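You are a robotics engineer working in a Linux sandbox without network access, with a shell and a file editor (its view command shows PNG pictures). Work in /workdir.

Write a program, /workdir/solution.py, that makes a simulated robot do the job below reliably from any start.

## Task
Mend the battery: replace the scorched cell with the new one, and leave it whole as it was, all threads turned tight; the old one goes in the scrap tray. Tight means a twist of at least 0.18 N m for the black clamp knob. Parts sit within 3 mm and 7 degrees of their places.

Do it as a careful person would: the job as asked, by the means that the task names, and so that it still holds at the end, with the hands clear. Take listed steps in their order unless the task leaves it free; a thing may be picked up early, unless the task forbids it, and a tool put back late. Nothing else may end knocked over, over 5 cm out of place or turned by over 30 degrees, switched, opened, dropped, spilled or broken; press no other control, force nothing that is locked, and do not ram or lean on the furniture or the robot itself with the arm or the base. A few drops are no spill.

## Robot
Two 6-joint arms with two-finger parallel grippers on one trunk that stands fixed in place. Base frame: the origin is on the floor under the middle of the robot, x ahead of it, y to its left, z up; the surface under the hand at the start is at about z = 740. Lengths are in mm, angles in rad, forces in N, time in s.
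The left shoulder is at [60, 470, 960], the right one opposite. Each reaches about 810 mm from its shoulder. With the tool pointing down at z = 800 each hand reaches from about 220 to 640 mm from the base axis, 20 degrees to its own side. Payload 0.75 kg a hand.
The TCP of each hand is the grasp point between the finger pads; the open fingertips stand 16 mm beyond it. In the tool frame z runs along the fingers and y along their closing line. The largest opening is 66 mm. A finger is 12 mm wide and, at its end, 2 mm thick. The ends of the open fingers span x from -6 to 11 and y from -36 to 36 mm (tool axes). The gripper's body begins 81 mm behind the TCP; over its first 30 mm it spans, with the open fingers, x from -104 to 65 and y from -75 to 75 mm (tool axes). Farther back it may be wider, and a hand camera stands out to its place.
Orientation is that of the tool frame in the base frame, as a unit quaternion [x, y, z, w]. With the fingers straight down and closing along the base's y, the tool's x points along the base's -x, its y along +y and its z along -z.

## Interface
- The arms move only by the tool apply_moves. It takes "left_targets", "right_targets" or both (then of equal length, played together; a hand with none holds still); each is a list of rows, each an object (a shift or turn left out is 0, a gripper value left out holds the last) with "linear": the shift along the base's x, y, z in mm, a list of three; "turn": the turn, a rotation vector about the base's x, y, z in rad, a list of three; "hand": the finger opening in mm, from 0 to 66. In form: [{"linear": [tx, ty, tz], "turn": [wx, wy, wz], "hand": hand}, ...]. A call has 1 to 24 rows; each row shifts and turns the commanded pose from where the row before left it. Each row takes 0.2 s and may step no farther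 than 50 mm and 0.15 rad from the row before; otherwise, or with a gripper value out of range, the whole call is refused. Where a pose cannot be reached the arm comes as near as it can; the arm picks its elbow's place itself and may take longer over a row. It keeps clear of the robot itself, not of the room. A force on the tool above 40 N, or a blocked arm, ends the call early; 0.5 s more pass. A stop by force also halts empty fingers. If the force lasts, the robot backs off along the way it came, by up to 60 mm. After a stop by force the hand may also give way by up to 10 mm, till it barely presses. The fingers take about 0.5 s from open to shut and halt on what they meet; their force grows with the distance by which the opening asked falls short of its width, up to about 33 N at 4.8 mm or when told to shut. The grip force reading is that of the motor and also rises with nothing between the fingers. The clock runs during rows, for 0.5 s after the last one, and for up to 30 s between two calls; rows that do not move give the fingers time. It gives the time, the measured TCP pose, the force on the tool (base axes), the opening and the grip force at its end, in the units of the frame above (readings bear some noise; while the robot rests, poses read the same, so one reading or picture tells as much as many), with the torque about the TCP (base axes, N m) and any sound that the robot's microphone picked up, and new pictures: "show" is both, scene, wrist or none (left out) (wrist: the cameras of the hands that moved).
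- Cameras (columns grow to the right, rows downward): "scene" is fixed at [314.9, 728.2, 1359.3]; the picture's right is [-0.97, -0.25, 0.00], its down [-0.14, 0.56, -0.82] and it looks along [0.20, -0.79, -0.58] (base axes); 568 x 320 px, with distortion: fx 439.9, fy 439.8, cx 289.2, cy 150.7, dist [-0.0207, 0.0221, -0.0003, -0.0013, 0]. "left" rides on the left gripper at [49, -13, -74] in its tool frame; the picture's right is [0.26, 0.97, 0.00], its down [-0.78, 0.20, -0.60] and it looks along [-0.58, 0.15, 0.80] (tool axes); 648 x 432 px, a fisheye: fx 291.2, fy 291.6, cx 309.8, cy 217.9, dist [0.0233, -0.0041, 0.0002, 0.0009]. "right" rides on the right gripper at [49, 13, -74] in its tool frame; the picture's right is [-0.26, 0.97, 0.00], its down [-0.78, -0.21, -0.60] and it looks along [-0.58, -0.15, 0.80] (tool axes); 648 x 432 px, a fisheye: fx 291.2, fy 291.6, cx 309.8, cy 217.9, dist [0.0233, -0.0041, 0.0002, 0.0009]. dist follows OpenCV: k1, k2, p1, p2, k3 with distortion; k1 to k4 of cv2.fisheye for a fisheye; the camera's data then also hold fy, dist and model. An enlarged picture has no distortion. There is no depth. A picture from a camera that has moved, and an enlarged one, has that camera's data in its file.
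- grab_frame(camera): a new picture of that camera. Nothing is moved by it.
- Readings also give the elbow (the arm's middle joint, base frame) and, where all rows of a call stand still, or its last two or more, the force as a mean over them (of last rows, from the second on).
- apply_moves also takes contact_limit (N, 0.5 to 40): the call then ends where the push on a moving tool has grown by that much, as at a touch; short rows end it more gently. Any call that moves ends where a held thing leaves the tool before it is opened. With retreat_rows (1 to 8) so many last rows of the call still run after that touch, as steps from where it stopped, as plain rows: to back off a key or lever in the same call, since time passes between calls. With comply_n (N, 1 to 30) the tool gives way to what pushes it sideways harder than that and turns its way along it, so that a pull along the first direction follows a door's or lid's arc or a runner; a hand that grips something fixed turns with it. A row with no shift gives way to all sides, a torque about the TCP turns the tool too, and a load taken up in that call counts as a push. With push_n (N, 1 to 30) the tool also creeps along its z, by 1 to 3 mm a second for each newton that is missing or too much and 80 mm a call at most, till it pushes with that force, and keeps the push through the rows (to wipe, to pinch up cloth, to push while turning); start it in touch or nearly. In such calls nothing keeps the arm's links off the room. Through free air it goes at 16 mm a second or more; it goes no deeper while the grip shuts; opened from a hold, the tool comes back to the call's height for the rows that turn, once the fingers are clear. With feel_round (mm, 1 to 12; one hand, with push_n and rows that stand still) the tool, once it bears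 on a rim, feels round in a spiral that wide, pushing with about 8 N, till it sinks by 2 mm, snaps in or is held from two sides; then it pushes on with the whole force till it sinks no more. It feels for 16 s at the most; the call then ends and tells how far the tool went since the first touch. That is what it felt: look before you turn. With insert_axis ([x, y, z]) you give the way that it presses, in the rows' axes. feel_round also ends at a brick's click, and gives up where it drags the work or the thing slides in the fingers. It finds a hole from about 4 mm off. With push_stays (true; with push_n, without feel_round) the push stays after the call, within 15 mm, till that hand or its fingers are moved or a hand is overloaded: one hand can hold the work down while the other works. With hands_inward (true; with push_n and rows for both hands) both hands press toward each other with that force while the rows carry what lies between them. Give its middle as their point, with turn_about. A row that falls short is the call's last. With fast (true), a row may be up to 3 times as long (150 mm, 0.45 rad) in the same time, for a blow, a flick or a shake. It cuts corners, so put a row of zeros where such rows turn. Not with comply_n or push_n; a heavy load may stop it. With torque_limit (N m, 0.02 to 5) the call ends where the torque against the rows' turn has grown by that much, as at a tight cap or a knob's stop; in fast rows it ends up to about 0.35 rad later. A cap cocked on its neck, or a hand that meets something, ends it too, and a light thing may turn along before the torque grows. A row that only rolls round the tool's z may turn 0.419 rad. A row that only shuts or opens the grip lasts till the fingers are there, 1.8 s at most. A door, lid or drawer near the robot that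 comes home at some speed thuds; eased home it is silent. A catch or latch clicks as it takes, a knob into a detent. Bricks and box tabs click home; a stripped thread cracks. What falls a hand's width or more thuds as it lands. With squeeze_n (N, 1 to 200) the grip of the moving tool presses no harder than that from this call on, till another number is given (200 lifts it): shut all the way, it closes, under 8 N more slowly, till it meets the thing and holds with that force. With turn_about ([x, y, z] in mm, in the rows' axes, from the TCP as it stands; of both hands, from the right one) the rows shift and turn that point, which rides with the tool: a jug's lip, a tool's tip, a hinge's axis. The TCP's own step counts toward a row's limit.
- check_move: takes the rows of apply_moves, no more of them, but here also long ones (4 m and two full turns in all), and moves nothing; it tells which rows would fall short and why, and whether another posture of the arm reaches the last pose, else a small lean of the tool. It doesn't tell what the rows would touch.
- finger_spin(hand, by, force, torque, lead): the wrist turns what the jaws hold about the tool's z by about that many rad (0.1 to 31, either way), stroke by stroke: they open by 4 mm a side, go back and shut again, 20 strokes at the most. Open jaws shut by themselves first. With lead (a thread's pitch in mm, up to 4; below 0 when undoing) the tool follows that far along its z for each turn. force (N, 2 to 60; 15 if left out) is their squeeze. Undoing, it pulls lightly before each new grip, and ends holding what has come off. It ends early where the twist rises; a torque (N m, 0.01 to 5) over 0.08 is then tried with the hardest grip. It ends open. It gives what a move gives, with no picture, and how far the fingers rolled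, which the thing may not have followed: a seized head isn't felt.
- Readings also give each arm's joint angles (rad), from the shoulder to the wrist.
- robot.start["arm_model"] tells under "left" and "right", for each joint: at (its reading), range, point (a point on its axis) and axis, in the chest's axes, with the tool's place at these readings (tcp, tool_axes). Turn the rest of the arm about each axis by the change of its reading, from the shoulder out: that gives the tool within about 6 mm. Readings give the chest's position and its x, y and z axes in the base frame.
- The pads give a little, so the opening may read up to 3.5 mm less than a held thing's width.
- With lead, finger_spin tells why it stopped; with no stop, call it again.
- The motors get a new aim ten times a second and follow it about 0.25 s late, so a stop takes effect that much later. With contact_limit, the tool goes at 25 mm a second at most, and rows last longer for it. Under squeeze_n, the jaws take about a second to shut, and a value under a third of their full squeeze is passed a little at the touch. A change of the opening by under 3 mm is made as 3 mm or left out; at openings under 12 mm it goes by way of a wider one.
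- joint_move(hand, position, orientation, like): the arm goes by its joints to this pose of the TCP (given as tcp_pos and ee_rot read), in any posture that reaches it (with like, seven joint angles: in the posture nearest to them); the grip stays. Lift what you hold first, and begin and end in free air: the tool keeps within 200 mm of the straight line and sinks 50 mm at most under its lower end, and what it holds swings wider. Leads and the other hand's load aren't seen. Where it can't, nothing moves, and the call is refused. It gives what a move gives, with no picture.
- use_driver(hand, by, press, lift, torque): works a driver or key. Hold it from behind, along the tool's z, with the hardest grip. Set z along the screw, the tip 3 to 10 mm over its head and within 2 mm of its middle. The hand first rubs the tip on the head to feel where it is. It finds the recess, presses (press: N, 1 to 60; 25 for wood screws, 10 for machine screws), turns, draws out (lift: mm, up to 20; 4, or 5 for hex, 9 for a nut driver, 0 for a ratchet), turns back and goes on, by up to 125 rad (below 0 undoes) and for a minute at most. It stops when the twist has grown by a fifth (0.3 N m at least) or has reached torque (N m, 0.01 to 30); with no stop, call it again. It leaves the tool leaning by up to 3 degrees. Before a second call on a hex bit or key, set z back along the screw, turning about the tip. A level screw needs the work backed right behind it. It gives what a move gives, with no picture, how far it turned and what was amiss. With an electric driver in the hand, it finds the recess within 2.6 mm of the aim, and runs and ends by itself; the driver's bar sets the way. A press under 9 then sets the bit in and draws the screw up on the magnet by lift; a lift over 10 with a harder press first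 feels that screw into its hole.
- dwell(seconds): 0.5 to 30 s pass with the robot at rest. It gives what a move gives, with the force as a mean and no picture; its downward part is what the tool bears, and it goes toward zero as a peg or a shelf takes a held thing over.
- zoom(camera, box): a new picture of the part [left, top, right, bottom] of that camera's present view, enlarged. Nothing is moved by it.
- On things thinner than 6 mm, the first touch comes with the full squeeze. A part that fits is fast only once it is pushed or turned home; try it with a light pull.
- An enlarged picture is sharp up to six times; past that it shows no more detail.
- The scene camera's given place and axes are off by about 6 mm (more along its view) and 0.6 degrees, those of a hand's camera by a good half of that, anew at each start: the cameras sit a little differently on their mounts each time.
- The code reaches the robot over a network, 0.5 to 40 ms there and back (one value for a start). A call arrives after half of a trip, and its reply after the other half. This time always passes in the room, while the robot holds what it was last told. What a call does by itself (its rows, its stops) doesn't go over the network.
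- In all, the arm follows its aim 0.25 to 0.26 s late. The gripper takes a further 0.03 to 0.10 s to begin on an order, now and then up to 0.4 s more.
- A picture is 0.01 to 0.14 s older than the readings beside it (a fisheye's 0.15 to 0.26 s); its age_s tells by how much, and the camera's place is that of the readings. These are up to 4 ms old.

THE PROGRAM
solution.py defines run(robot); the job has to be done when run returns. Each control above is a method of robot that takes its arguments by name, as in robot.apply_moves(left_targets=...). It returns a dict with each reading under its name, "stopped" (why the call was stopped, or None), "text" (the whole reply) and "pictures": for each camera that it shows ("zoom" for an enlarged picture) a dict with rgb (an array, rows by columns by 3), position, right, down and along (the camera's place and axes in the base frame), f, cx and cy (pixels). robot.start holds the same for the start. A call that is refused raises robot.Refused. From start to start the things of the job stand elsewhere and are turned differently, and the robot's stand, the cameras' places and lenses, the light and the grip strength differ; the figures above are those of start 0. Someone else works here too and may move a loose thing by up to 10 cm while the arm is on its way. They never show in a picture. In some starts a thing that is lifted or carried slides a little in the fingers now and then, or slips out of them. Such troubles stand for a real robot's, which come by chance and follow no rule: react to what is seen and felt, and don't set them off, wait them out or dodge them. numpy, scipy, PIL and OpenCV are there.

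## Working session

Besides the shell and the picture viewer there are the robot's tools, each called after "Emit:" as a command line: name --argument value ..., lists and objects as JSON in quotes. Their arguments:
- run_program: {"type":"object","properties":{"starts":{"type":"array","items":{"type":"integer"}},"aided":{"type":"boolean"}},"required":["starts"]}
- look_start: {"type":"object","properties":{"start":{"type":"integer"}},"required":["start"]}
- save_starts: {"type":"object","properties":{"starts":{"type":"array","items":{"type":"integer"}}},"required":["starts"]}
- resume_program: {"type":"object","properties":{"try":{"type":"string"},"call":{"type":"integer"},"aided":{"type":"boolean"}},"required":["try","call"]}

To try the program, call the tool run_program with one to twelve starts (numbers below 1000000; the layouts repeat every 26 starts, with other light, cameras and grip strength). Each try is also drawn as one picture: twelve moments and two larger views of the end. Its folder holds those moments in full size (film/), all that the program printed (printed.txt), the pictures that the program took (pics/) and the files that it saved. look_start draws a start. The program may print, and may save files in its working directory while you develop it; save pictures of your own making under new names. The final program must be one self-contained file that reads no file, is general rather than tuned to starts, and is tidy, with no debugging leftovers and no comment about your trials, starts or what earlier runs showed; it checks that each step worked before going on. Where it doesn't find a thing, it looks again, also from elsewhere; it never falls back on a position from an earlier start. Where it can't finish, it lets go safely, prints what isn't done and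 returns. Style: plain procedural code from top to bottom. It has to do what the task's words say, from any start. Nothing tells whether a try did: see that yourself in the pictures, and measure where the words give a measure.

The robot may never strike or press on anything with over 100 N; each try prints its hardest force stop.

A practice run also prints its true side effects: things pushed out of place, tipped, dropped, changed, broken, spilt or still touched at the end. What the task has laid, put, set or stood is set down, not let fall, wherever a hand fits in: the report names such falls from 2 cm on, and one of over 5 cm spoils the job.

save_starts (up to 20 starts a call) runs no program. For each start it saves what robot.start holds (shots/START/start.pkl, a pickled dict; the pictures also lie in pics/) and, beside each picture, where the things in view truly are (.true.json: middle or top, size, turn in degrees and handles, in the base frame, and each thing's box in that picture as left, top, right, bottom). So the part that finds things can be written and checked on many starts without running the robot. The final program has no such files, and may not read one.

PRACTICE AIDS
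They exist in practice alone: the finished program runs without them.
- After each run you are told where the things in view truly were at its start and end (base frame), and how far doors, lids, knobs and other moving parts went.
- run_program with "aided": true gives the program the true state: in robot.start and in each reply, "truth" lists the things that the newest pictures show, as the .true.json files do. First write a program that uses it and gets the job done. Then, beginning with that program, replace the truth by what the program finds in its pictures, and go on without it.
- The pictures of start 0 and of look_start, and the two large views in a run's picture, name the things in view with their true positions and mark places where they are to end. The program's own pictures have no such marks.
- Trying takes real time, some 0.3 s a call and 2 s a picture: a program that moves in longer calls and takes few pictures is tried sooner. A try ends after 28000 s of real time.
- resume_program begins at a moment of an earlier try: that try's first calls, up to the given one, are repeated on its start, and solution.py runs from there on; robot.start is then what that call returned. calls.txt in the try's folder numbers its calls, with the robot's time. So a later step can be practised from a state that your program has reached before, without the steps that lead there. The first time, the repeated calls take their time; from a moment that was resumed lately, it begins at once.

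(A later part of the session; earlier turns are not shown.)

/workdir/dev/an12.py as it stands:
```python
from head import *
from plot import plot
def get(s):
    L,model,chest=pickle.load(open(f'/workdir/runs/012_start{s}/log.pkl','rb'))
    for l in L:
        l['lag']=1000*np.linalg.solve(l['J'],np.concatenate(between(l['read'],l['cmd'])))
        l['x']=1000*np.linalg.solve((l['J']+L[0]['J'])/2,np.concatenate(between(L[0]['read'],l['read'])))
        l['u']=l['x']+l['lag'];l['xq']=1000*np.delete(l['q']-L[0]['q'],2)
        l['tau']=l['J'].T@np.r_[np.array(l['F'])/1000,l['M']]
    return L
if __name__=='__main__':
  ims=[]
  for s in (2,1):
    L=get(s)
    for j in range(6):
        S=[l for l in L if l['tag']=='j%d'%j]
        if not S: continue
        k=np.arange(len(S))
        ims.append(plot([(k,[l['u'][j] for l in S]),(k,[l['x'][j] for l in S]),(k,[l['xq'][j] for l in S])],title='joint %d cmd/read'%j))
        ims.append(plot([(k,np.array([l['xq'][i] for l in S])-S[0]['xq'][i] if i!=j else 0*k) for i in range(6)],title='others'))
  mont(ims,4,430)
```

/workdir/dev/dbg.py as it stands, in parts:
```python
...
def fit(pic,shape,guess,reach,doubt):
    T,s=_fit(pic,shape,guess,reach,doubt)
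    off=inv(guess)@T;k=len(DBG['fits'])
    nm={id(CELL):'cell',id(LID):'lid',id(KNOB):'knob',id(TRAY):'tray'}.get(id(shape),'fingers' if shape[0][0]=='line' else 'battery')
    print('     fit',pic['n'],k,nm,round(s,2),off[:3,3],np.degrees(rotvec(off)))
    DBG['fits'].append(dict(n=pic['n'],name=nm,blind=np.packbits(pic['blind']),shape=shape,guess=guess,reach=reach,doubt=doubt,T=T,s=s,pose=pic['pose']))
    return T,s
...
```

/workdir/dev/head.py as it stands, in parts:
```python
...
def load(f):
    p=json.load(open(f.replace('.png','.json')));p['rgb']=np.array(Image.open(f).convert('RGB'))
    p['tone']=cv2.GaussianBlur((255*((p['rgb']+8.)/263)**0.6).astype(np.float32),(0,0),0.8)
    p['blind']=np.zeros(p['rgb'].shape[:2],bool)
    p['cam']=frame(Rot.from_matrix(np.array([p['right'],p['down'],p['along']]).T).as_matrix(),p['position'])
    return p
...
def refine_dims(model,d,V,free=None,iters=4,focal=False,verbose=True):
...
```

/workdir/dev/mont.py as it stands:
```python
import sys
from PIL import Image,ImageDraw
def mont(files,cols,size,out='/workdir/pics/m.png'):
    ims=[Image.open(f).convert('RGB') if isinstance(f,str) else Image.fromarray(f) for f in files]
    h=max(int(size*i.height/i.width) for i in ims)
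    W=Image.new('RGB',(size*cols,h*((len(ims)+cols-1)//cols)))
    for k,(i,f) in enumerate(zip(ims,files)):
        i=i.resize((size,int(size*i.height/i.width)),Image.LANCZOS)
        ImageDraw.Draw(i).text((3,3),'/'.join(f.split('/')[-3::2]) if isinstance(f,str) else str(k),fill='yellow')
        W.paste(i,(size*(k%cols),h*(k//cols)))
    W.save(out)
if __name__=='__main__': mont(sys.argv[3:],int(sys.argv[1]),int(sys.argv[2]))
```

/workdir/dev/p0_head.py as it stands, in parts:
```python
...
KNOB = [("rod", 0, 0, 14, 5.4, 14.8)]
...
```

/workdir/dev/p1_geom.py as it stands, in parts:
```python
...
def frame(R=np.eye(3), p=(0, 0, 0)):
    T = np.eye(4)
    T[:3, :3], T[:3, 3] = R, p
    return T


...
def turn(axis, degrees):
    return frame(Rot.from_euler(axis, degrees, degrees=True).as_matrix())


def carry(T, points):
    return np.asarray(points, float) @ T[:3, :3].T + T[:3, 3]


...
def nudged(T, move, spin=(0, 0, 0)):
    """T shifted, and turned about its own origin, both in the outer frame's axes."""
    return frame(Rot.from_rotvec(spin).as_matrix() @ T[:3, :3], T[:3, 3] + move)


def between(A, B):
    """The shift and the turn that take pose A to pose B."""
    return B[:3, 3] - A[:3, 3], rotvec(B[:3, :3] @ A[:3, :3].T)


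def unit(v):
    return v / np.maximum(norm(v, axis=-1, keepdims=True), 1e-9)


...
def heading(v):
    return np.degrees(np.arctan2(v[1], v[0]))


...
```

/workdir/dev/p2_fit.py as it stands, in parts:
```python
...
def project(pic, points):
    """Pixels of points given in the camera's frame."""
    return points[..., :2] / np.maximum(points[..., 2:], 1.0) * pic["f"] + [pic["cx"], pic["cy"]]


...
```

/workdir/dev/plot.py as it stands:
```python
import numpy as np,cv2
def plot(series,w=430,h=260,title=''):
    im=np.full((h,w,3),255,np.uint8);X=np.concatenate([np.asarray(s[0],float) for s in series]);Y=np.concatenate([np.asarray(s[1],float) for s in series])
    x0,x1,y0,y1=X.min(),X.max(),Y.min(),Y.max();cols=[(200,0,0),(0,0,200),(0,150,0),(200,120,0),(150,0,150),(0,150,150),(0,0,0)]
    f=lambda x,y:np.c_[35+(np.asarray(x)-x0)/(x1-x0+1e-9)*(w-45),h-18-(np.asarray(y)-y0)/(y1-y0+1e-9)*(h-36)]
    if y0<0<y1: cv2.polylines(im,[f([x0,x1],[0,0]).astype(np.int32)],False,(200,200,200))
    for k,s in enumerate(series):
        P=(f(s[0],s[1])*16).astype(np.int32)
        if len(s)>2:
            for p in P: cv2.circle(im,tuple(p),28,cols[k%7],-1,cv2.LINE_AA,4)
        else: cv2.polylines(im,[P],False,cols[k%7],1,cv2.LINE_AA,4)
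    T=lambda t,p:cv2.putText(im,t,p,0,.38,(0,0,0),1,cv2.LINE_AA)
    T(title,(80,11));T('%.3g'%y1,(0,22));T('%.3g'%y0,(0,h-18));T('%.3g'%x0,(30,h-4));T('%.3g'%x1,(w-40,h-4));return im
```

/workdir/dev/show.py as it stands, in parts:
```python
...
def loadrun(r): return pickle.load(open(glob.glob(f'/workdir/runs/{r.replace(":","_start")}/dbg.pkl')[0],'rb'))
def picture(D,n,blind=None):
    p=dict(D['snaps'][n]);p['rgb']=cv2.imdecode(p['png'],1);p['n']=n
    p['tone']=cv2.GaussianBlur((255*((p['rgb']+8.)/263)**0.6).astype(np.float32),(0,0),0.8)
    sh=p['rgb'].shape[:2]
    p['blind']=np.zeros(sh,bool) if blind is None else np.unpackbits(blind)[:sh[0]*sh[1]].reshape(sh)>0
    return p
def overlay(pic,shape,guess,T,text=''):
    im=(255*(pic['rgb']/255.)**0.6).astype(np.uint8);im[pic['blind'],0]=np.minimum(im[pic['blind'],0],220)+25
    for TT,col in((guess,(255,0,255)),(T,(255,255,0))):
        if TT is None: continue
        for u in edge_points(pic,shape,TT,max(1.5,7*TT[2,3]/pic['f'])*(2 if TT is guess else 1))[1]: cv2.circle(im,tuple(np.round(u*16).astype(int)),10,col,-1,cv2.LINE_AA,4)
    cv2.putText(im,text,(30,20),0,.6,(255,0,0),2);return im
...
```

View /workdir/pics/m.png

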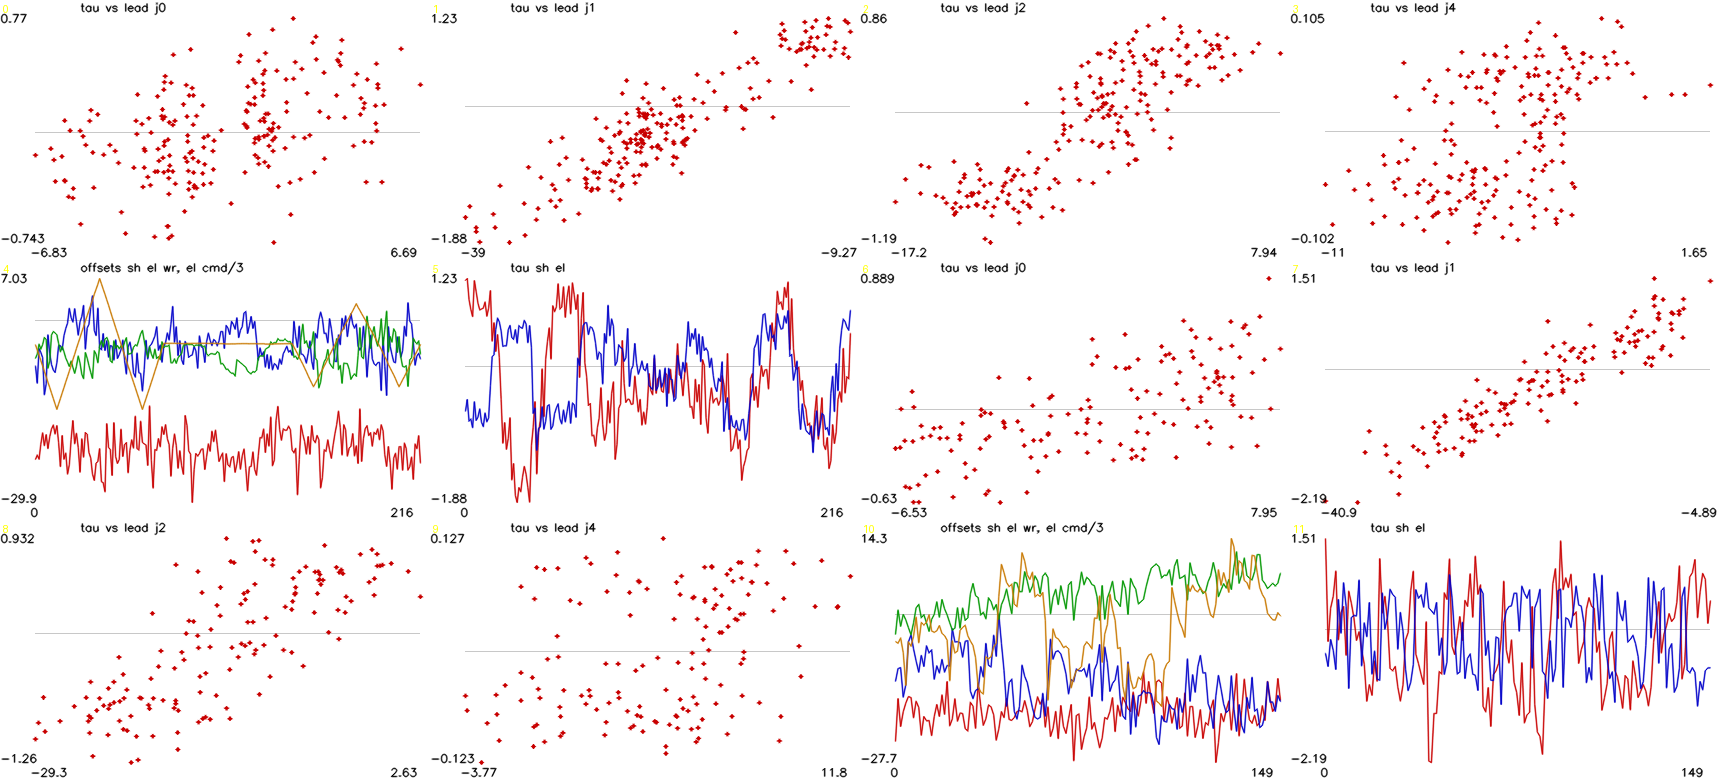

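```bash
cd /workdir/dev && cat > an12e.py <<'E'
from an12 import *
from scipy.optimize import least_squares
sp=lambda x,w:w*np.logaddexp(0,x/w)
for s in (3,4,6,7,1,2):
  for dl,dt in ((9,9),(1,9),(2,9),(1,3),(9,3),(9,4)):
    if s in(3,4,6) and dt!=9: continue
    L=get(s);P=turn('z',heading(L[0]['read'][:3,3]-[60,470,0]))[:3,:3];C=L[0]['cmd']
    for l in L[1:]:
        l['rows']=np.c_[l['rows'][:,:3].round(dl),l['rows'][:,3:].round(dt)]
        for r in l['rows']: C=nudged(C,r[:3],r[3:])
        l['lag']=1000*np.linalg.solve(l['J'],np.concatenate(between(l['read'],C)))
    lag=np.array([l['lag'] for l in L[:-1]]);J=np.array([l['J'] for l in L[1:]])
    du=np.array([1000*np.linalg.solve(l['J'],l['rows'].sum(0)) for l in L[1:]])
    dX=np.array([np.concatenate(between(a['read'],b['read'])) for a,b in zip(L,L[1:])])
    def res(p):
        c,h,a,b=p[:24].reshape(4,6);w=p[24]*h
        e=lag+du-c;dx=a*(sp(e-h,w)-sp(-e-h,w))+b*du
        r=np.einsum('nij,nj->ni',J,dx/1000)-dX;return np.c_[r[:,:3]@P,r[:,3:]*150]
    p0=np.r_[lag.mean(0),4,14,8,3,3,4,[1]*6,[0]*6,.1]
    o=least_squares(lambda p:np.r_[res(p).ravel(),(p-p0)*np.r_[[.02]*12,[.5]*13]],p0,loss='soft_l1',f_scale=.3)
    print(s,dl,dt,'rms',res(o.x).std(0),o.x[:12].round(0))
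E
python3 an12e.py 2>/dev/null
```

```text
3 9 9 rms [0.29 0.18 0.37 0.12 0.14 0.05] [ -0. -24.  -4.   1.  -6.  -2.   6.  15.   7.   3.   2.   6.]
3 1 9 rms [0.3  0.18 0.38 0.12 0.14 0.05] [ -0. -24.  -4.   1.  -6.  -2.   6.  14.   6.   3.   2.   7.]
3 2 9 rms [0.29 0.18 0.37 0.12 0.14 0.05] [ -0. -24.  -4.   1.  -6.  -2.   6.  15.   7.   3.   2.   6.]
4 9 9 rms [0.39 0.28 0.56 0.16 0.17 0.09] [ -1. -20. -14.   2.   5.   1.   6.  13.   7.   1.   1.   8.]
4 1 9 rms [0.37 0.27 0.54 0.15 0.17 0.09] [ -1. -20. -12.   2.   4.   0.   6.  14.   7.   1.   1.   8.]
4 2 9 rms [0.38 0.28 0.56 0.15 0.18 0.09] [ -1. -20. -14.   1.   5.   1.   6.  13.   7.   1.   1.   8.]
6 9 9 rms [0.49 0.2  0.68 0.21 0.24 0.09] [  1. -23. -13.  -3.   4.   0.   7.  16.  10.  -1.   2.   6.]
6 1 9 rms [0.37 0.21 0.51 0.17 0.2  0.09] [  0. -23.  -8.  -3.  -1.  -0.   7.  14.   8.  -0.   2.   6.]
6 2 9 rms [0.48 0.2  0.67 0.2  0.24 0.09] [  1. -23. -13.  -3.   4.   0.   7.  15.  10.  -1.   2.   6.]
7 9 9 rms [0.6  0.44 0.61 0.36 0.34 0.22] [  1. -23.  -7.  -0.  -2.   0.   7.  15.   6.   4.   2.   6.]
7 1 9 rms [0.6  0.44 0.6  0.36 0.35 0.22] [ -0. -22.  -8.  -0.  -1.  -1.   7.  14.   6.   4.   2.   6.]
7 2 9 rms [0.61 0.44 0.61 0.36 0.35 0.22] [  1. -23.  -7.  -0.  -2.   0.   7.  15.   7.   4.   2.   6.]
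7 1 3 rms [0.64 0.44 0.59 0.38 0.37 0.23] [ -0. -25.  -4.  -0.  -5.   0.   7.  16.   5.   4.   3.   6.]
7 9 3 rms [0.65 0.44 0.61 0.38 0.37 0.23] [  1. -25.  -4.  -0.  -5.   1.   7.  16.   6.   4.   3.   6.]
7 9 4 rms [0.6  0.45 0.61 0.36 0.35 0.22] [  1. -23.  -7.   0.  -1.  -0.   7.  15.   7.   4.   2.   6.]
1 9 9 rms [0.41 0.27 0.16 0.26 0.27 0.16] [ -2. -17.  -9.  -0.  -0.  -2.   2.  14.   5.   6.   4.  11.]
1 1 9 rms [0.4  0.28 0.16 0.25 0.27 0.16] [ -1. -24.  -8.   0.  -1.  -1.   4.  13.   4.   6.   4.  11.]
1 2 9 rms [0.42 0.27 0.16 0.26 0.27 0.16] [ -2. -16.  -9.  -0.  -0.  -2.   2.  14.   5.   6.   4.  11.]
1 1 3 rms [0.41 0.33 0.16 0.3  0.28 0.16] [ -1. -18.  -7.   0.  -0.  -1.   7.  17.   7.   9.   9.  12.]
1 9 3 rms [0.41 0.33 0.16 0.3  0.28 0.16] [ -2. -18.  -8.   1.  -0.  -2.   5.  20.   8.   9.  11.  12.]
1 9 4 rms [0.41 0.27 0.16 0.25 0.27 0.16] [ -2. -17.  -9.   0.  -0.  -2.   3.  14.   4.   6.   4.  11.]
2 9 9 rms [0.58 0.22 0.57 0.3  0.35 0.11] [  1. -25. -10.   1.  -0.   0.   7.  19.   5.   1.   3.   2.]
2 1 9 rms [0.57 0.23 0.63 0.3  0.35 0.12] [  1. -25.  -6.  -0.  -1.   2.   6.  14.  23.   6.   7.   8.]
2 2 9 rms [0.58 0.22 0.57 0.3  0.35 0.11] [  1. -25.  -9.   0.  -0.   0.   7.  18.   5.   0.   3.   2.]
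2 1 3 rms [0.6  0.23 0.57 0.31 0.36 0.11] [  1. -25.  -9.  -0.  -0.   1.   7.  19.   8.   2.   2.   5.]
2 9 3 rms [0.62 0.23 0.55 0.31 0.37 0.11] [  1. -24. -10.  -0.   0.   1.   7.  19.  10.   2.   3.   5.]
2 9 4 rms [0.58 0.22 0.57 0.3  0.35 0.11] [  1. -25. -10.   1.  -0.   0.   7.  19.   5.   1.   3.   2.]
```

```bash
cd /workdir/dev && sed -e 's/for dl,dt in .*/for dl,dt in ((1,9),(1,3),(1,4)):/' -e "s/l\['rows'\]\[:,3:\].round(dt)/l['rows'][:,3:]/" -e "s/for r in l\['rows'\]: C=nudged(C,r\[:3\],r\[3:\])/C0=C\n        for r in l['rows']: C=nudged(C,r[:3],r[3:]);C=frame(Rot.from_quat(Rot.from_matrix(C[:3,:3]).as_quat().round(dt)).as_matrix(),C[:3,3])\n        l['rows']=np.concatenate(between(C0,C))[None]/" -e 's/(3,4,6,7,1,2)/(7,1,2)/' an12e.py > an12f.py; python3 an12f.py 2>/dev/null; grep -E "  roll" ../runs/013_start2/printed.txt | head -12 | cut -c1-140
```

```text
7 1 9 rms [0.6  0.44 0.6  0.36 0.35 0.22] [ -0. -22.  -8.  -0.  -1.  -1.   7.  14.   6.   4.   2.   6.]
7 1 3 rms [0.65 0.45 0.64 0.39 0.4  0.29] [ -0. -21.  -9.  -1.   1.  -6.   7.  16.  26.   5.   3.  14.]
7 1 4 rms [0.6  0.45 0.59 0.37 0.35 0.22] [ -1. -23.  -7.   1.  -2.  -1.   7.  14.   5.   3.   2.   6.]
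1 1 9 rms [0.4  0.28 0.16 0.25 0.27 0.16] [ -1. -24.  -8.   0.  -1.  -1.   4.  13.   4.   6.   4.  11.]
1 1 3 rms [0.44 0.29 0.16 0.28 0.3  0.17] [ -4. -13. -13.   2.   1.  -1.   5.   8.   9.   9.   1.  12.]
1 1 4 rms [0.41 0.27 0.16 0.26 0.27 0.16] [ -2. -25.   0.   0.  -1.  -1.   3.  18.  14.   6.   3.  10.]
2 1 9 rms [0.57 0.23 0.63 0.3  0.35 0.12] [  1. -25.  -6.  -0.  -1.   2.   6.  14.  23.   6.   7.   8.]
2 1 3 rms [0.57 0.23 0.59 0.31 0.35 0.12] [  1. -25.  -7.  -2.  -1.   7.   8.  14.  16.   3.   6.   0.]
2 1 4 rms [0.58 0.22 0.55 0.3  0.35 0.11] [  1. -26.  -9.  -0.   0.   1.   6.  17.   7.   1.   3.   3.]
  roll [4.5] 21+1 ->  [  0.8  -1.1 106.1] ax [0.1 0.2] yaw 86.2 F [-1.4, 2.3, 5.2] Mz -0.08 w 26.3 lead [  4 -12  -5   5  -6  10]
  roll [-4.5] 23+1 ->  [  0.8  -2.6 104.2] ax [-0.  -0.2] yaw -170.3 F [1.0, -1.9, 0.7] Mz 0.05 w 42.4 lead [  4 -17  -3   0  -1 -12]
  roll [4.5] 27+1 ->  [  1.3  -1.  106.4] ax [-0.7  0. ] yaw 85.9 F [-0.9, -1.1, 0.5] Mz -0.1 w 26.5 lead [ -4 -18  -9  -1   2   7]
  roll [-4.5] 29+1 ->  [  2.1   0.  106.8] ax [-0.7  0.3] yaw -170.8 F [-1.7, 0.2, 0.0] Mz 0.04 w 42.4 lead [ -3 -20  -3   3  -6 -11]
  roll [4.5] 36+1 ->  [  1.4  -1.4 108.5] ax [0.3 0.3] yaw 86.7 F [-0.8, 3.0, -1.6] Mz -0.09 w 26.3 lead [  5 -24  -5   4  -6  17]
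  roll [-4.5] 38+1 ->  [  1.9  -3.  109.2] ax [ 0.5 -0.2] yaw -169.6 F [1.0, -0.6, -1.7] Mz 0.12 w 42.1 lead [  5 -24  -4   0  -2 -10]
  roll [4.5] 44+1 ->  [  0.6   0.8 106.6] ax [-0.4  0.1] yaw 86.5 F [-4.1, 2.4, 1.4] Mz -0.11 w 26.3 lead [ -2 -23  -6  -2 -12  13]
  roll [-4.5] 46+1 ->  [  1.8   0.4 106.9] ax [-0.1 -0. ] yaw -170.0 F [-5.2, 5.0, -0.7] Mz 0.03 w 42.1 lead [ -2 -23  -3  -1  -9 -10]
  roll [4.5] 51+1 ->  [  0.2  -0.2 107.4] ax [0.  0.1] yaw 86.7 F [-1.5, 4.0, 0.2] Mz -0.11 w 26.3 lead [  7 -25 -10   2  -6  13]
  roll [-4.5] 53+1 ->  [  1.   -3.  109.3] ax [ 0.3 -0.2] yaw -169.7 F [5.2, -3.8, -0.1] Mz 0.06 w 42.4 lead [  4 -25  -2   1  -5 -14]
  roll [4.5] 58+1 ->  [  1.7  -1.1 108.3] ax [-0.3 -0.1] yaw 86.5 F [-0.9, 0.7, 5.3] Mz -0.08 w 26.0 lead [ -3 -16   1  -4  -9  13]
  roll [-4.5] 60+1 ->  [  1.3   1.  105.4] ax [-0.3  0.3] yaw -170.3 F [-5.6, 5.9, -0.5] Mz 0.06 w 42.1 lead [ -2 -17  -9   0  -4  -5]
```

```bash
cd /workdir; grep . runs/013_start4/printed.txt | grep -E "  st |go_ex|roll \[4" | sed -n '8,48p' | cut -c3-175; python3 - <<'E'
import pickle,numpy as np
D=pickle.load(open('runs/013_start4/dbg.pkl','rb'));print([round(float(s['q'][3]),2) for s in D['steers']])
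E
```

```text
     st 25 - [-1.2  0.4 -2.1] [-0.2  0.3 -0.6] > [ 0.3 -0.2  1.4] lead [ -5 -58  35   1 -21  -4] band [ -5 -49  -2  -1 -14] [  5 -24  14   4 -11] Fz -1.3
     st 26 - [ 0.3 -0.2  1.4] [-0.2 -0.  -0.6] > [ 1.  -0.6  2.3] lead [ -4 -57  25   3 -13  -6] band [ -5 -50  -2  -1 -17] [  5 -24  14   4 -13] Fz -1.0
     st 27 - [ 1.  -0.6  2.3] [-0.3 -0.1 -0.8] > [-1.1  1.6 -1.4] lead [  2 -37  12   1 -10   3] band [ -5 -50  -2  -1 -14] [  5 -24  14   4 -11] Fz -1.8
     st 28 - [-1.1  1.6 -1.4] [-0.2  0.4 -0.6] > [-0.3 -0.9 -0.3] lead [ -4 -41  11   1  -8  -8] band [ -6 -50  -2  -1 -14] [  3 -24  14   4 -11] Fz -0.8
go_exactly [0.9, 1.2] 20+8 ->  [  0.8   0.5 104.8] ax [ 0.7 -0.3] yaw -166.5 F [4.7, -3.9, -0.8] Mz 0.1 w 42.0 lead [ -4 -41  11   1  -8  -8]
roll [4.5] 29+1 ->  [ -0.8   0.  106.9] ax [ 0.4 -0.4] yaw 89.9 F [-3.0, 3.0, -2.1] Mz -0.08 w 26.0 lead [ -5 -36   9  -3 -13  17]
roll [4.5] 34+1 ->  [ -0.4  -0.7 105.5] ax [ 0.4 -0.4] yaw 89.6 F [8.2, -7.3, 3.0] Mz -0.08 w 26.2 lead [ -6 -31  -7  -2   2  13]
roll [4.5] 39+1 ->  [  0.5  -0.9 106.7] ax [ 0.3 -0.3] yaw 89.2 F [-4.2, 2.0, -0.2] Mz -0.11 w 26.2 lead [ -6 -31  -2  -2  -3  16]
     st 44 T [-0.  -0.8  6. ] [ 0.1  0.4 -0.8] > [ 0.3 -0.9  3.3] lead [  2 -13 -28  -2  12  -4] band [ -5 -44  -3  -1 -10] [  4 -20  12   4  -8] Fz -0.1
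     st 45 - [ 0.3 -0.9  3.3] [0.1 0.2 0.1] > [-1.6 -0.6 -4.4] lead [  5  -8 -23  -2  11   1] band [ -5 -42 -11  -2  -6] [  4 -18   7   4  -2] Fz -0.8
     st 46 - [-1.6 -0.6 -4.4] [0.1 0.7 0.2] > [ 1.  -0.3  6.8] lead [  5 -35   6  -2   0   1] band [ -4 -20 -19  -2  -1] [ 4 -4  2  4  7] Fz 1.9
     st 47 T [ 1.  -0.3  6.8] [0.1 0.2 0.2] > [ 1.3 -0.1  3.4] lead [  6 -13 -24  -4   8   7] band [ -4 -31 -18  -2   0] [  5 -10   5   4   7] Fz -1.1
     st 48 - [ 1.3 -0.1  3.4] [ 0.1 -0.5  0.1] > [-0.5  0.2 -0.3] lead [  5 -15 -15  -3   2   7] band [ -4 -31 -20  -3   0] [  5 -11   4   3   7] Fz 0.1
go_exactly [0.9, 1.2] 43+5 ->  [  0.2  -0.5 106.4] ax [-0.3  0.2] yaw -167.5 F [-11.0, 7.4, 0.1] Mz -0.03 w 42.2 lead [  5 -15 -15  -3   2   7]
roll [4.5] 49+1 ->  [  0.8  -1.4 107.2] ax [-0.2  0.3] yaw -269.8 F [2.4, -0.2, 4.5] Mz -0.09 w 26.2 lead [  4 -24   6  -1  -8   9]
roll [4.5] 54+1 ->  [ -0.3  -0.6 105.9] ax [0.3 0.1] yaw 89.7 F [-0.3, 0.8, 3.9] Mz -0.07 w 26.5 lead [  3 -21  -7   1   1  13]
     st 59 - [-2.2  1.3 -0.4] [-0.3 -0.4 -0.4] > [0.5 1.3 7.6] lead [ -6 -42  18   1  -8  -6] band [ -4 -33 -16  -3  -2] [  5 -14   6   3   4] Fz 0.8
     st 60 T [0.5 1.3 7.6] [-0.3 -0.8  0.2] > [ 1.9 -0.   7.5] lead [ -6 -60  30   4 -20  -4] band [ -6 -39 -11  -3  -6] [  4 -18  14   3   1] Fz -2.5
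     st 61 T [ 1.9 -0.   7.5] [-0.  -1.1  0.1] > [ 0.3 -0.   3.1] lead [ -5 -48   9   2  -9   4] band [ -6 -46  -8  -3 -14] [  4 -21  14   4  -7] Fz -2.0
     st 62 - [ 0.3 -0.   3.1] [ 0.1 -0.2  0.1] > [ 0.9 -0.   0.9] lead [ -3 -41  -4   2   0   5] band [ -6 -46  -9  -3 -12] [  4 -22  12   4  -6] Fz -1.1
     st 63 - [ 0.9 -0.   0.9] [ 0.1 -0.  -0. ] > [-0.7 -0.3  0.3] lead [ -4 -23 -15   4  -1   3] band [ -6 -43 -16  -3  -3] [  4 -20   1   4   0] Fz -0.2
go_exactly [0.9, 1.2] 58+5 ->  [  0.7  -0.2 107.5] ax [ 0.7 -0.5] yaw -167.4 F [-6.8, 5.1, -0.2] Mz -0.1 w 42.5 lead [ -4 -23 -15   4  -1   3]
roll [4.5] 64+1 ->  [  0.3  -1.2 108.1] ax [ 0.5 -0.8] yaw 90.0 F [5.9, -4.5, 4.6] Mz -0.07 w 26.0 lead [ -4 -25  -9  -3  -4  13]
     st 69 T [-2.2 -0.2  1.7] [ 0.1  0.7 -1. ] > [-0.8 -1.8 -0.4] lead [  1 -33  -7   1  -3 -10] band [ -6 -43 -15  -3  -2] [  4 -20   1   4   1] Fz -1.5
     st 70 - [-0.8 -1.8 -0.4] [-0.1  0.1 -0.3] > [-0.9  0.3 -3.7] lead [  3 -29  -9   3  -3  -3] band [ -6 -45 -13  -2  -3] [  4 -24   3   4   0] Fz -1.6
     st 71 - [-0.9  0.3 -3.7] [-0.2  0.2 -0.1] > [1.5 0.4 5.4] lead [ -6 -47  12   1 -10  -9] band [ -6 -34 -10  -2  -3] [  4 -17   4   4  -2] Fz -1.5
     st 72 - [1.5 0.4 5.4] [-0.1 -0.1  0.2] > [-0.2 -0.8  1.2] lead [ -5 -32   0   3  -9  -8] band [ -6 -43  -7  -2  -8] [  3 -22   9   4  -5] Fz -1.2
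go_exactly [0.9, 1.2] 68+4 ->  [  0.7   0.5 107.2] ax [ 0.3 -0. ] yaw -167.5 F [-6.2, 5.3, -1.2] Mz 0.08 w 42.0 lead [ -5 -32   0   3  -9  -8]
roll [4.5] 73+1 ->  [  0.1  -0.2 108. ] ax [ 0.1 -0.2] yaw 89.3 F [-0.3, -0.6, -0.2] Mz -0.07 w 26.0 lead [ -6 -34   6  -1 -15  10]
     st 78 - [ 0.4 -1.   4.7] [ 0.1  0.2 -0.3] > [ 1.6 -0.9  4.3] lead [  5 -28 -30  -1  10   4] band [ -6 -47  -2  -2 -10] [  3 -24  12   4  -8] Fz -3.0
     st 79 - [ 1.6 -0.9  4.3] [ 0.2 -0.2  0.3] > [-1.7 -0.1 -4.4] lead [  5 -19 -25   0   9   4] band [ -5 -47 -21  -2  -3] [  5 -24   1   4   5] Fz -1.3
     st 80 - [-1.7 -0.1 -4.4] [0.1 0.5 0.3] > [-0.3  0.5 -1.4] lead [  5 -38  -4  -1   3   4] band [ -5 -45 -24  -2  -1] [  5 -20  -1   4   8] Fz 0.3
     st 81 - [-0.3  0.5 -1.4] [0.2 0.3 0.3] > [-4.2 -0.8 -6.7] lead [ -4 -18  -3  -1  -2  -4] band [ -5 -40 -26  -2   2] [  5 -17  -3   4   9] Fz -0.5
     st 82 - [-4.2 -0.8 -6.7] [0.1 1.2 0.2] > [-0.8  0.9  1.1] lead [  4 -48  18   0  -8   7] band [ -4 -40 -10  -2  -5] [  6 -18   6   4   1] Fz -1.1
     st 83 - [-0.8  0.9  1.1] [0.1 0.3 0.5] > [ 1.4 -0.5  1.6] lead [ -4 -45   5  -1  -3  -2] band [ -5 -46  -5  -2  -7] [  4 -21  14   4   0] Fz -1.6
     st 84 - [ 1.4 -0.5  1.6] [0.1 0.1 0.4] > [ 1.  -0.1  1.2] lead [  4 -28 -14   0   1   6] band [ -4 -45  -8  -2  -4] [  5 -20   8   4   1] Fz -2.2
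go_exactly [0.9, 1.2] 77+7 ->  [ -0.8   0.7 107.6] ax [ 0.4 -0.4] yaw -167.7 F [-3.5, 3.2, -2.2] Mz -0.06 w 42.0 lead [  4 -28 -14   0   1   6]
roll [4.5] 85+1 ->  [ -0.5   0.2 108.2] ax [ 0.3 -0.3] yaw -269.9 F [0.5, -0.4, 0.4] Mz -0.09 w 26.2 lead [  4 -35   2   1  -9   5]
     st 90 - [1.7 0.3 4.5] [ 0.1 -0.2 -0.4] > [-0.8  0.2 -1.8] lead [ -5 -23 -12   0   3  -5] band [ -4 -45 -12  -2  -4] [  5 -20   6   4   1] Fz -0.3
     st 91 - [-0.8  0.2 -1.8] [0.1 0.5 0.1] > [2.9 0.1 9.2] lead [ -5 -40  -6   0   2  -6] band [ -5 -29 -12  -2  -4] [  5 -11   5   4   2] Fz -1.6
     st 92 T [2.9 0.1 9.2] [ 0.1 -0.2  0.1] > [-0.7 -0.1 -2.2] lead [ -3 -18  -4  -3  -6  -1] band [ -5 -37 -17  -2   0] [  4 -15  -3   4   4] Fz -0.2
[0.55, 0.46, 0.55, 0.54, 0.53, 0.53, 0.55, 0.56, 0.54, 0.55, 0.56, 0.53, 0.58, 0.53, 0.5, 0.51, 0.52, 0.53, 0.55, 0.55, 0.53, 0.52, 0.57, 0.55, 0.56, 0.53, 0.54, 0.51, 0.55, 0.57, 0.57, 0.54, 0.6, 0.51, 0.51, 0.53, 0.53, 0.51, 0.52, 0.55, 0.53, 0.55, 0.55, 0.52, 0.53, 0.52, 0.55, 0.52, 0.53, 0.53, 0.54, 0.57]
```

```bash
cd /workdir/dev && cat > an12g.py <<'E'
from an12 import *
from scipy.optimize import least_squares
sp=lambda x,w:w*np.logaddexp(0,x/w)
def two(R,i,j):
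    a=unit(R[:,i].round(2));b=R[:,j].round(2);b=unit(b-a*(a@b));M=np.zeros((3,3));M[:,i]=a;M[:,j]=b;k=3-i-j;M[:,k]=np.cross(M[:,(k+1)%3],M[:,(k+2)%3]);return M
H={'none':lambda R:R,'xyz':lambda R:Rot.from_euler('xyz',Rot.from_matrix(R).as_euler('xyz').round(2)).as_matrix(),
'XYZ':lambda R:Rot.from_euler('XYZ',Rot.from_matrix(R).as_euler('XYZ').round(2)).as_matrix(),
'rotvec':lambda R:Rot.from_rotvec(Rot.from_matrix(R).as_rotvec().round(2)).as_matrix(),
'quat2':lambda R:Rot.from_quat(Rot.from_matrix(R).as_quat().round(2)).as_matrix(),
'quat3':lambda R:Rot.from_quat(Rot.from_matrix(R).as_quat().round(3)).as_matrix(),
'mat':lambda R:Rot.from_matrix(R.round(2)).as_matrix(),'zy':lambda R:two(R,2,1),'xy':lambda R:two(R,0,1)}
for s in (7,1,2):
  for name,f in H.items():
    L=get(s);P=turn('z',heading(L[0]['read'][:3,3]-[60,470,0]))[:3,:3];C=L[0]['cmd'];A=C
    for l in L[1:]:
        for r in l['rows']: C=nudged(C,r[:3].round(1),r[3:])
        A0=A;A=frame(f(C[:3,:3]),C[:3,3]);l['rows']=np.concatenate(between(A0,A))[None]
        l['lag']=1000*np.linalg.solve(l['J'],np.concatenate(between(l['read'],A)))
    lag=np.array([l['lag'] for l in L[:-1]]);J=np.array([l['J'] for l in L[1:]])
    du=np.array([1000*np.linalg.solve(l['J'],l['rows'].sum(0)) for l in L[1:]])
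    dX=np.array([np.concatenate(between(a['read'],b['read'])) for a,b in zip(L,L[1:])])
    def res(p):
        c,h,a,b=p[:24].reshape(4,6);w=p[24]*h
        e=lag+du-c;dx=a*(sp(e-h,w)-sp(-e-h,w))+b*du
        r=np.einsum('nij,nj->ni',J,dx/1000)-dX;return np.c_[r[:,:3]@P,r[:,3:]*150]
    p0=np.r_[lag.mean(0),4,14,8,3,3,4,[1]*6,[0]*6,.1]
    o=least_squares(lambda p:np.r_[res(p).ravel(),(p-p0)*np.r_[[.02]*12,[.5]*13]],p0,loss='soft_l1',f_scale=.3,max_nfev=30)
    print(s,name,'rms',res(o.x).std(0))
E
python3 an12g.py 2>/dev/null; python3 - <<'E'
from an12 import *
S=[l for l in get(2) if l['tag']=='j1'];print([int(round(l['xq'][4]/1.534)) for l in S])
E
```

```text
7 none rms [0.6  0.44 0.6  0.36 0.35 0.22]
7 xyz rms [0.69 0.5  0.62 0.44 0.42 0.3 ]
7 XYZ rms [0.72 0.54 0.65 0.45 0.48 0.31]
7 rotvec rms [0.72 0.49 0.65 0.42 0.45 0.25]
7 quat2 rms [0.86 0.7  0.79 0.55 0.57 0.46]
7 quat3 rms [0.59 0.45 0.59 0.36 0.35 0.22]
7 mat rms [0.66 0.52 0.58 0.41 0.41 0.27]
7 zy rms [0.73 0.55 0.64 0.46 0.48 0.29]
7 xy rms [0.69 0.55 0.62 0.44 0.43 0.28]
1 none rms [0.41 0.28 0.16 0.25 0.27 0.16]
1 xyz rms [0.4  0.35 0.16 0.29 0.29 0.18]
1 XYZ rms [0.43 0.37 0.16 0.32 0.3  0.18]
1 rotvec rms [0.45 0.26 0.16 0.28 0.29 0.16]
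1 quat2 rms [0.46 0.32 0.17 0.31 0.3  0.18]
1 quat3 rms [0.41 0.29 0.16 0.26 0.27 0.16]
1 mat rms [0.42 0.35 0.16 0.3  0.29 0.19]
1 zy rms [0.44 0.37 0.16 0.32 0.31 0.19]
1 xy rms [0.4  0.33 0.16 0.29 0.28 0.18]
2 none rms [0.57 0.23 0.63 0.3  0.35 0.12]
2 xyz rms [0.61 0.23 0.61 0.34 0.39 0.11]
2 XYZ rms [0.6  0.23 0.58 0.32 0.36 0.11]
2 rotvec rms [0.63 0.23 0.64 0.33 0.39 0.11]
2 quat2 rms [0.64 0.23 0.56 0.33 0.38 0.12]
2 quat3 rms [0.57 0.23 0.62 0.29 0.34 0.12]
2 mat rms [0.6  0.23 0.62 0.33 0.38 0.12]
2 zy rms [0.62 0.23 0.65 0.34 0.39 0.12]
2 xy rms [0.61 0.23 0.61 0.34 0.39 0.12]
[0, -1, -4, 0, 5, 2, -1, -3, -4, 0, 0, 1, 5, 2, 2, 5, 5, 5, 0, 2, 2, 5, 0, 0, 3, 5, 5, 5, 8, -1, -1, 1, 3, 2, 3, 5, 5, 2, 1, -1, -3, -1, -3, -5, 7, 7, 3, 1, -1, 2, 1, 0, -3, 3, 3, 0, 1, 1, 0, -4, -4, -4, 0, 2, 1, 0, 2, 7, 7, 2, 3, 5]
```

```bash
cd /workdir/dev && cat > an12h.py <<'E'
from an12 import *
from scipy.optimize import minimize
SEQ=[]
for s in (3,4,6):
    L=get(s);SEQ.append([dict(n=k,J=b['J'],du=b['rows'].round(1).sum(0),dX=np.concatenate(between(a['read'],b['read'])),F=b['F'],read=b['read'],T=False,free=True) for k,(a,b) in enumerate(zip(L,L[1:]))])
for s in (2,4,17):
    D=pickle.load(open(f'../runs/013_start{s}/dbg.pkl','rb'))
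    SEQ.append([dict(n=d['n'],J=d['J'],du=np.concatenate(between(d['c0'],d['c1'])),dX=np.concatenate(between(d['r0'],d['r1'])),F=d['F'],read=d['r1'],T=bool(d['a'] and d['a'][0]),free=d['k'].get('free',True),left=d['left'][0]) for d in D['steers']])
for S in SEQ:
    for l in S:
        w=-200*l['read'][:3,2];Jw=l['J'][:3]+np.cross(l['J'][3:].T,w).T;l['tau']=-(Jw.T@l['F'])[:3]/1000*-1
        l['u']=1000*np.linalg.solve(l['J'],l['du']);l['x']=1000*np.linalg.solve(l['J'],l['dX']);l['P']=turn('z',heading(l['read'][:3,3]-[60,470,0]))[:3,:3]
print(np.corrcoef([l['tau'][1] for l in SEQ[2]],[l['u'][1] for l in SEQ[2]])[0,1])
def ev(p,S):
    h=np.array([p[0],p[1],p[2],3,p[3],6]);s=np.zeros(6);R=[];last=-9
    for l in S:
        e=s+l['u'];x=e-np.clip(e,-h,h)
        if not l['T'] and l['free'] and l['n']==last+1: R.append((l['J'][:3]@(x-l['x'])/1000)@l['P'])
        s=np.clip(e-l['x'],-h,h);m=np.clip(l['x']*np.sign(l['u'])/p[4],0,1);s=s+m*(np.sign(l['u'])*h-s)
        g=p[7] if (l['T'] or l['n']!=last+1) else p[8]
        s[1:3]+=g*(l['tau'][1:3]*p[5:7]+p[9:11]-s[1:3]);s=np.clip(s,-h,h);last=l['n']
    return np.array(R)
cost=lambda p:sum(np.log1p(((ev(p,S)/[.5,.5,1])**2)).sum()*(1 if k<3 else 3) for k,S in enumerate(SEQ))
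for fixed in (None,):
    p0=np.array([5,13,7,2,3,9,8,.7,.3,0,0.]);o=minimize(cost,p0,method='Powell',options=dict(maxfev=900));print(o.x,o.fun,cost(p0))
    for S in SEQ: print(np.sqrt((ev(o.x,S)**2).mean(0)),len(ev(o.x,S)))
    p=o.x.copy();p[7:9]=0;print('no force',cost(p))
for S in SEQ[3:]: print('achieved',np.sqrt(np.mean([(b['left']@b['P'])**2 for a,b in zip(S,S[1:]) if not b['T'] and b['free'] and b['n']==a['n']+1],0)))
E
time python3 an12h.py 2>&1 | tail -14
```

```text
-0.4406041005893863
[  5.68  16.54   8.17   1.52   3.85 -12.48 -13.42   0.57   0.19   4.73   2.25] 1142.3669186950779 2126.687149887909
[0.37 0.22 0.43] 215
[0.5 0.4 0.7] 149
[0.47 0.3  0.72] 149
[0.76 0.49 0.94] 28
[1.01 1.05 2.16] 33
[0.77 0.63 1.03] 48
no force 1267.4605471095833
achieved [1.07 0.47 1.52]
achieved [1.38 0.64 3.46]
achieved [1.23 0.62 1.29]
real	0m16.464s
user	0m16.571s
sys	0m0.076s
```

```bash
cd /workdir/dev && cat > dims.py <<'E'
from show import *
from head import refine_dims
D=loadrun('013:2');E=loadrun('013:17')
def views(l): return [[picture(d,d['fits'][k]['n'],d['fits'][k]['blind']),d['fits'][k]['T']] for d,k in l]
V=views([(D,39),(D,40),(D,41),(D,42),(D,45),(E,39),(E,40),(E,42),(E,53),(D,38)])
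for v in V: v[0]['blind']=cv2.erode(v[0]['blind'].astype(np.uint8),np.ones((5,5)))>0
model=lambda d:[('rod',0,0,d[0],0,d[1]),('ring',0,0,d[2],d[1],d[1]),('ring',0,0,d[3],d[4],d[4])]
d=refine_dims(model,[9.15,64.5,7,3.8,65.2],V,free=[1,2,3,4],iters=6)
ims=[]
for (p,T) in [V[i] for i in (0,2,4,9)]:
    im=overlay(p,model(d),None,T);c=project(p,carry(T,[0,0,55])).astype(int);ims.append(im[max(c[1]-130,0):c[1]+130,c[0]-130:c[0]+130].copy())
K=views([(D,27),(D,28),(E,27),(E,28),(D,24),(D,22),(D,8)]);print([x['fits'][k]['name'] for x,k in [(D,27),(D,28),(E,27),(E,28),(D,24),(D,22),(D,8)]])
for (p,T) in [K[i] for i in (0,1,3)]:
    im=overlay(p,KNOB,None,T);c=project(p,carry(T,[0,0,10])).astype(int);ims.append(im[max(c[1]-110,0):c[1]+110,c[0]-110:c[0]+110].copy())
p=picture(D,166);ims.append(overlay(p,None,None,None)[130:400,200:470].copy())
mont(ims,4,420)
E
python3 dims.py
```

```text
[ 9.15 60.15  7.4   4.04 60.85] [0. 0. 0.] 0.375
[ 9.15 61.04  7.41  4.12 61.76] [0. 0. 0.] 0.442
[ 9.15 61.22  7.43  4.12 61.93] [0. 0. 0.] 0.43
[ 9.15 60.99  7.43  4.14 61.72] [-0. -0. -0.] 0.387
[ 9.15 61.4   7.45  4.1  62.12] [0. 0. 0.] 0.486
[ 9.15 60.53  7.43  4.11 61.25] [-0. -0. -0.] 0.377
['knob', 'knob', 'knob', 'knob', 'knob', 'knob', 'knob']
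```

View /workdir/pics/m.png

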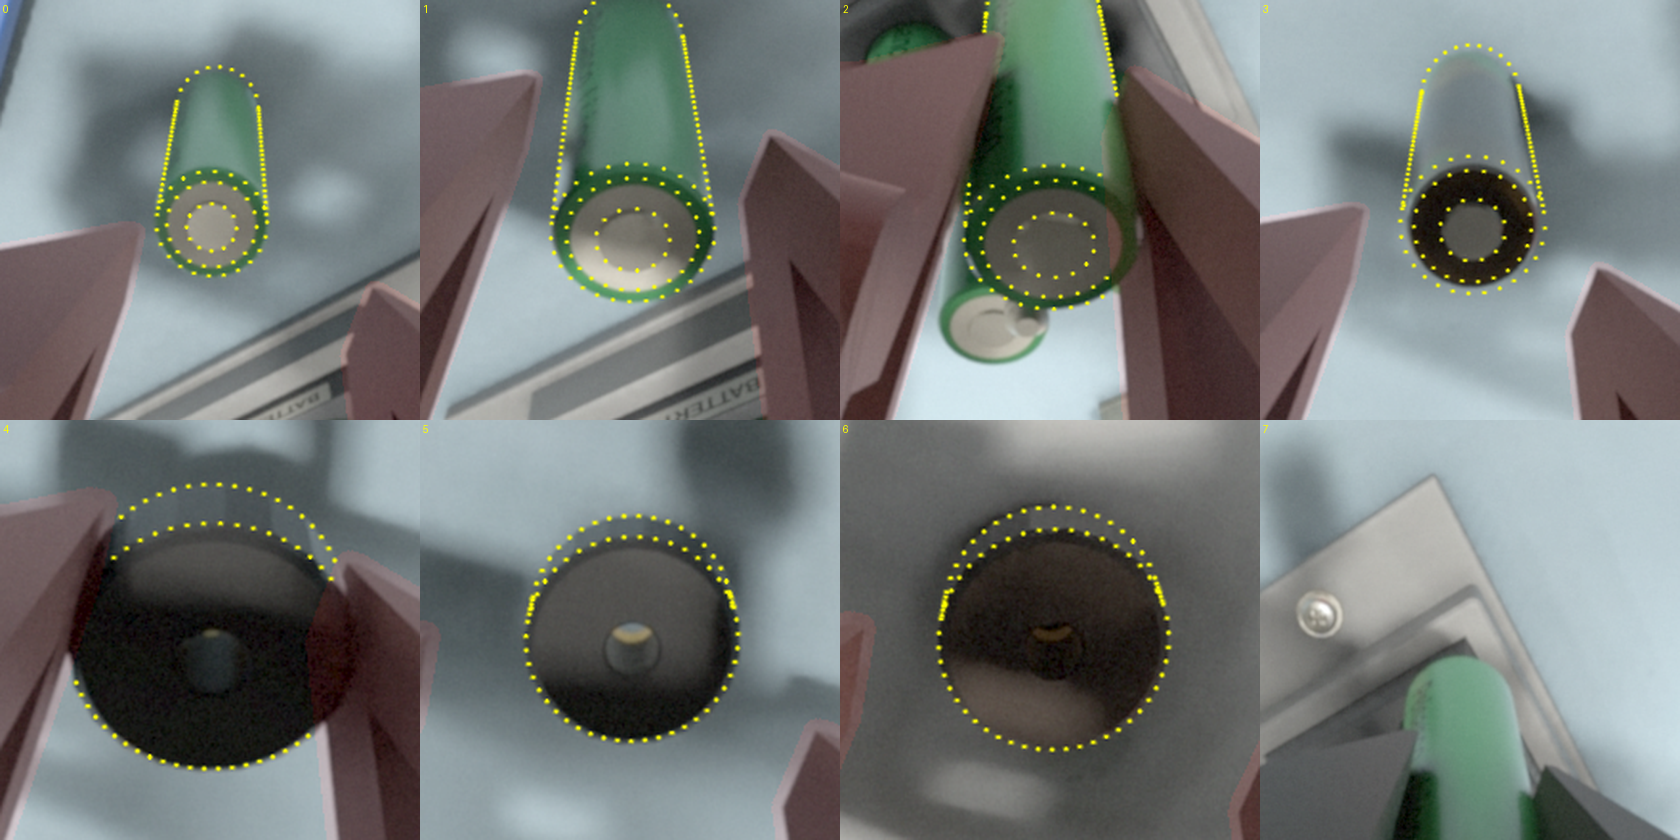

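```bash
cd /workdir/dev && cat > dims.py <<'E'
from show import *
from head import refine_dims
D=loadrun('013:2');E=loadrun('013:17')
def views(l): return [[picture(d,d['fits'][k]['n'],d['fits'][k]['blind']),d['fits'][k]['T']] for d,k in l]
V=views([(D,39),(D,40),(D,41),(D,42),(D,45),(E,39),(E,40),(E,42),(E,53)])
model=lambda d:[('rod',0,0,d[0],0.4,d[1]),('ring',0,0,d[2],d[5],d[5]),('ring',0,0,d[3],d[4],d[4])]
d=refine_dims(model,[9.1,63.3,7.3,4,65,64.2],V,free=[2,3,4,5],iters=4)
for r in (9.0,9.15):
  S=[('rod',0,0,r,0.4,63.3),('ring',0,0,d[2]*r/9.1,d[5],d[5]),('ring',0,0,d[3],d[4],d[4])]
  for X,ks in ((D,(35,37,39,40,41,42,43,45)),(E,(39,40,41,42,43,45,47,49,51,53))):
    for k in ks:
        f=X['fits'][k];p=picture(X,f['n'],f['blind']);T,s=fit(p,S,f['guess'],f['reach'],f['doubt'])
        G=p['arm']['mount']@T if p['arm']['holds'] else inv(p['battery'])@f['pose']@T
        print(r,k,p['arm']['holds'],round(f['s'],2),round(s,2),G[:3,3],np.degrees(G[:2,2]))
E
python3 dims.py
```

```text
[ 9.1  63.3   7.1   3.9  64.92 64.41] [-0.  0.  0.] 0.33
[ 9.1  63.3   7.03  3.81 64.86 64.21] [-0. -0.  0.] 0.299
[ 9.1  63.3   7.02  3.81 64.88 64.2 ] [-0. -0.  0.] 0.305
[ 9.1  63.3   7.02  3.81 64.91 64.22] [-0. -0. -0.] 0.307
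9.0 35 old cell 0.8 0.72 [-1.01  0.49 53.26] [ 0.9  -0.12]
9.0 37 old cell 0.85 0.75 [ 0.33 -0.34 53.01] [-0.16  0.55]
9.0 39 None 0.88 0.9 [-91.8   26.74   3.02] [ 0.32 -0.32]
9.0 40 None 0.79 0.79 [-90.88  26.64   2.59] [-0.1 -0.3]
9.0 41 None 0.84 0.89 [-90.32  25.8    2.26] [-0.38  0.58]
9.0 42 new cell 0.81 0.82 [-0.84 -0.54 52.26] [0.45 0.61]
9.0 43 new cell 0.82 0.82 [-0.45 -0.15 52.05] [0.19 0.17]
9.0 45 new cell 0.85 0.85 [-0.25 -0.22 51.76] [0.19 0.21]
9.0 39 None 0.89 0.88 [-60.97  82.22   0.03] [-0.25  0.55]
9.0 40 None 0.79 0.77 [-60.12  81.75  -0.44] [-0.84  1.26]
9.0 41 None 0.69 0.81 [-60.06  81.94   0.72] [-1.23  1.17]
9.0 42 new cell 0.87 0.92 [ 3.45  0.1  47.54] [ 0.26 -0.26]
9.0 43 new cell 0.74 0.9 [ 3.76  0.09 46.76] [ 0.47 -0.29]
9.0 45 new cell 0.73 0.85 [ 3.86  0.03 46.59] [ 0.48 -0.28]
9.0 47 new cell 0.76 0.86 [ 3.74  0.08 46.69] [ 0.62 -0.28]
9.0 49 new cell 0.74 0.71 [ 4.38 -0.34 47.09] [-0.15  0.12]
9.0 51 new cell 0.82 0.71 [ 2.28 -0.33 48.09] [1.09 0.26]
9.0 53 new cell 0.91 0.74 [ 2.34 -0.46 47.75] [1.3  0.32]
9.15 35 old cell 0.8 0.71 [-1.39  0.55 53.95] [ 0.79 -0.13]
9.15 37 old cell 0.85 0.78 [-0.05 -0.35 53.79] [-0.31  0.77]
9.15 39 None 0.88 0.9 [-91.18  26.31   1.08] [ 0.33 -0.33]
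9.15 40 None 0.79 0.79 [-90.66  26.34   1.59] [ 0.09 -0.26]
9.15 41 None 0.84 0.9 [-90.59  26.53   1.96] [ 0.03 -0.17]
9.15 42 new cell 0.81 0.81 [-1.15 -0.33 53.04] [0.23 0.59]
9.15 43 new cell 0.82 0.87 [-0.85 -0.15 52.87] [0.02 0.35]
9.15 45 new cell 0.85 0.88 [-0.66 -0.19 52.61] [0.01 0.36]
9.15 39 None 0.89 0.87 [-60.34  81.99  -1.64] [-0.21  0.43]
9.15 40 None 0.79 0.84 [-60.67  82.51  -0.6 ] [-0.31  0.49]
9.15 41 None 0.69 0.82 [-59.77  82.03  -0.12] [-1.01  0.93]
9.15 42 new cell 0.87 0.93 [ 3.07  0.22 48.21] [ 0.15 -0.19]
9.15 43 new cell 0.74 0.91 [ 3.36  0.16 47.56] [ 0.3  -0.17]
9.15 45 new cell 0.73 0.86 [ 3.47  0.11 47.35] [ 0.33 -0.17]
9.15 47 new cell 0.76 0.88 [ 3.34  0.13 47.45] [ 0.48 -0.15]
9.15 49 new cell 0.74 0.89 [ 3.22  0.09 47.44] [ 0.64 -0.12]
9.15 51 new cell 0.82 0.88 [ 3.1   0.14 47.69] [ 0.62 -0.1 ]
9.15 53 new cell 0.91 0.82 [ 2.84  0.02 47.85] [0.8 0. ]
```

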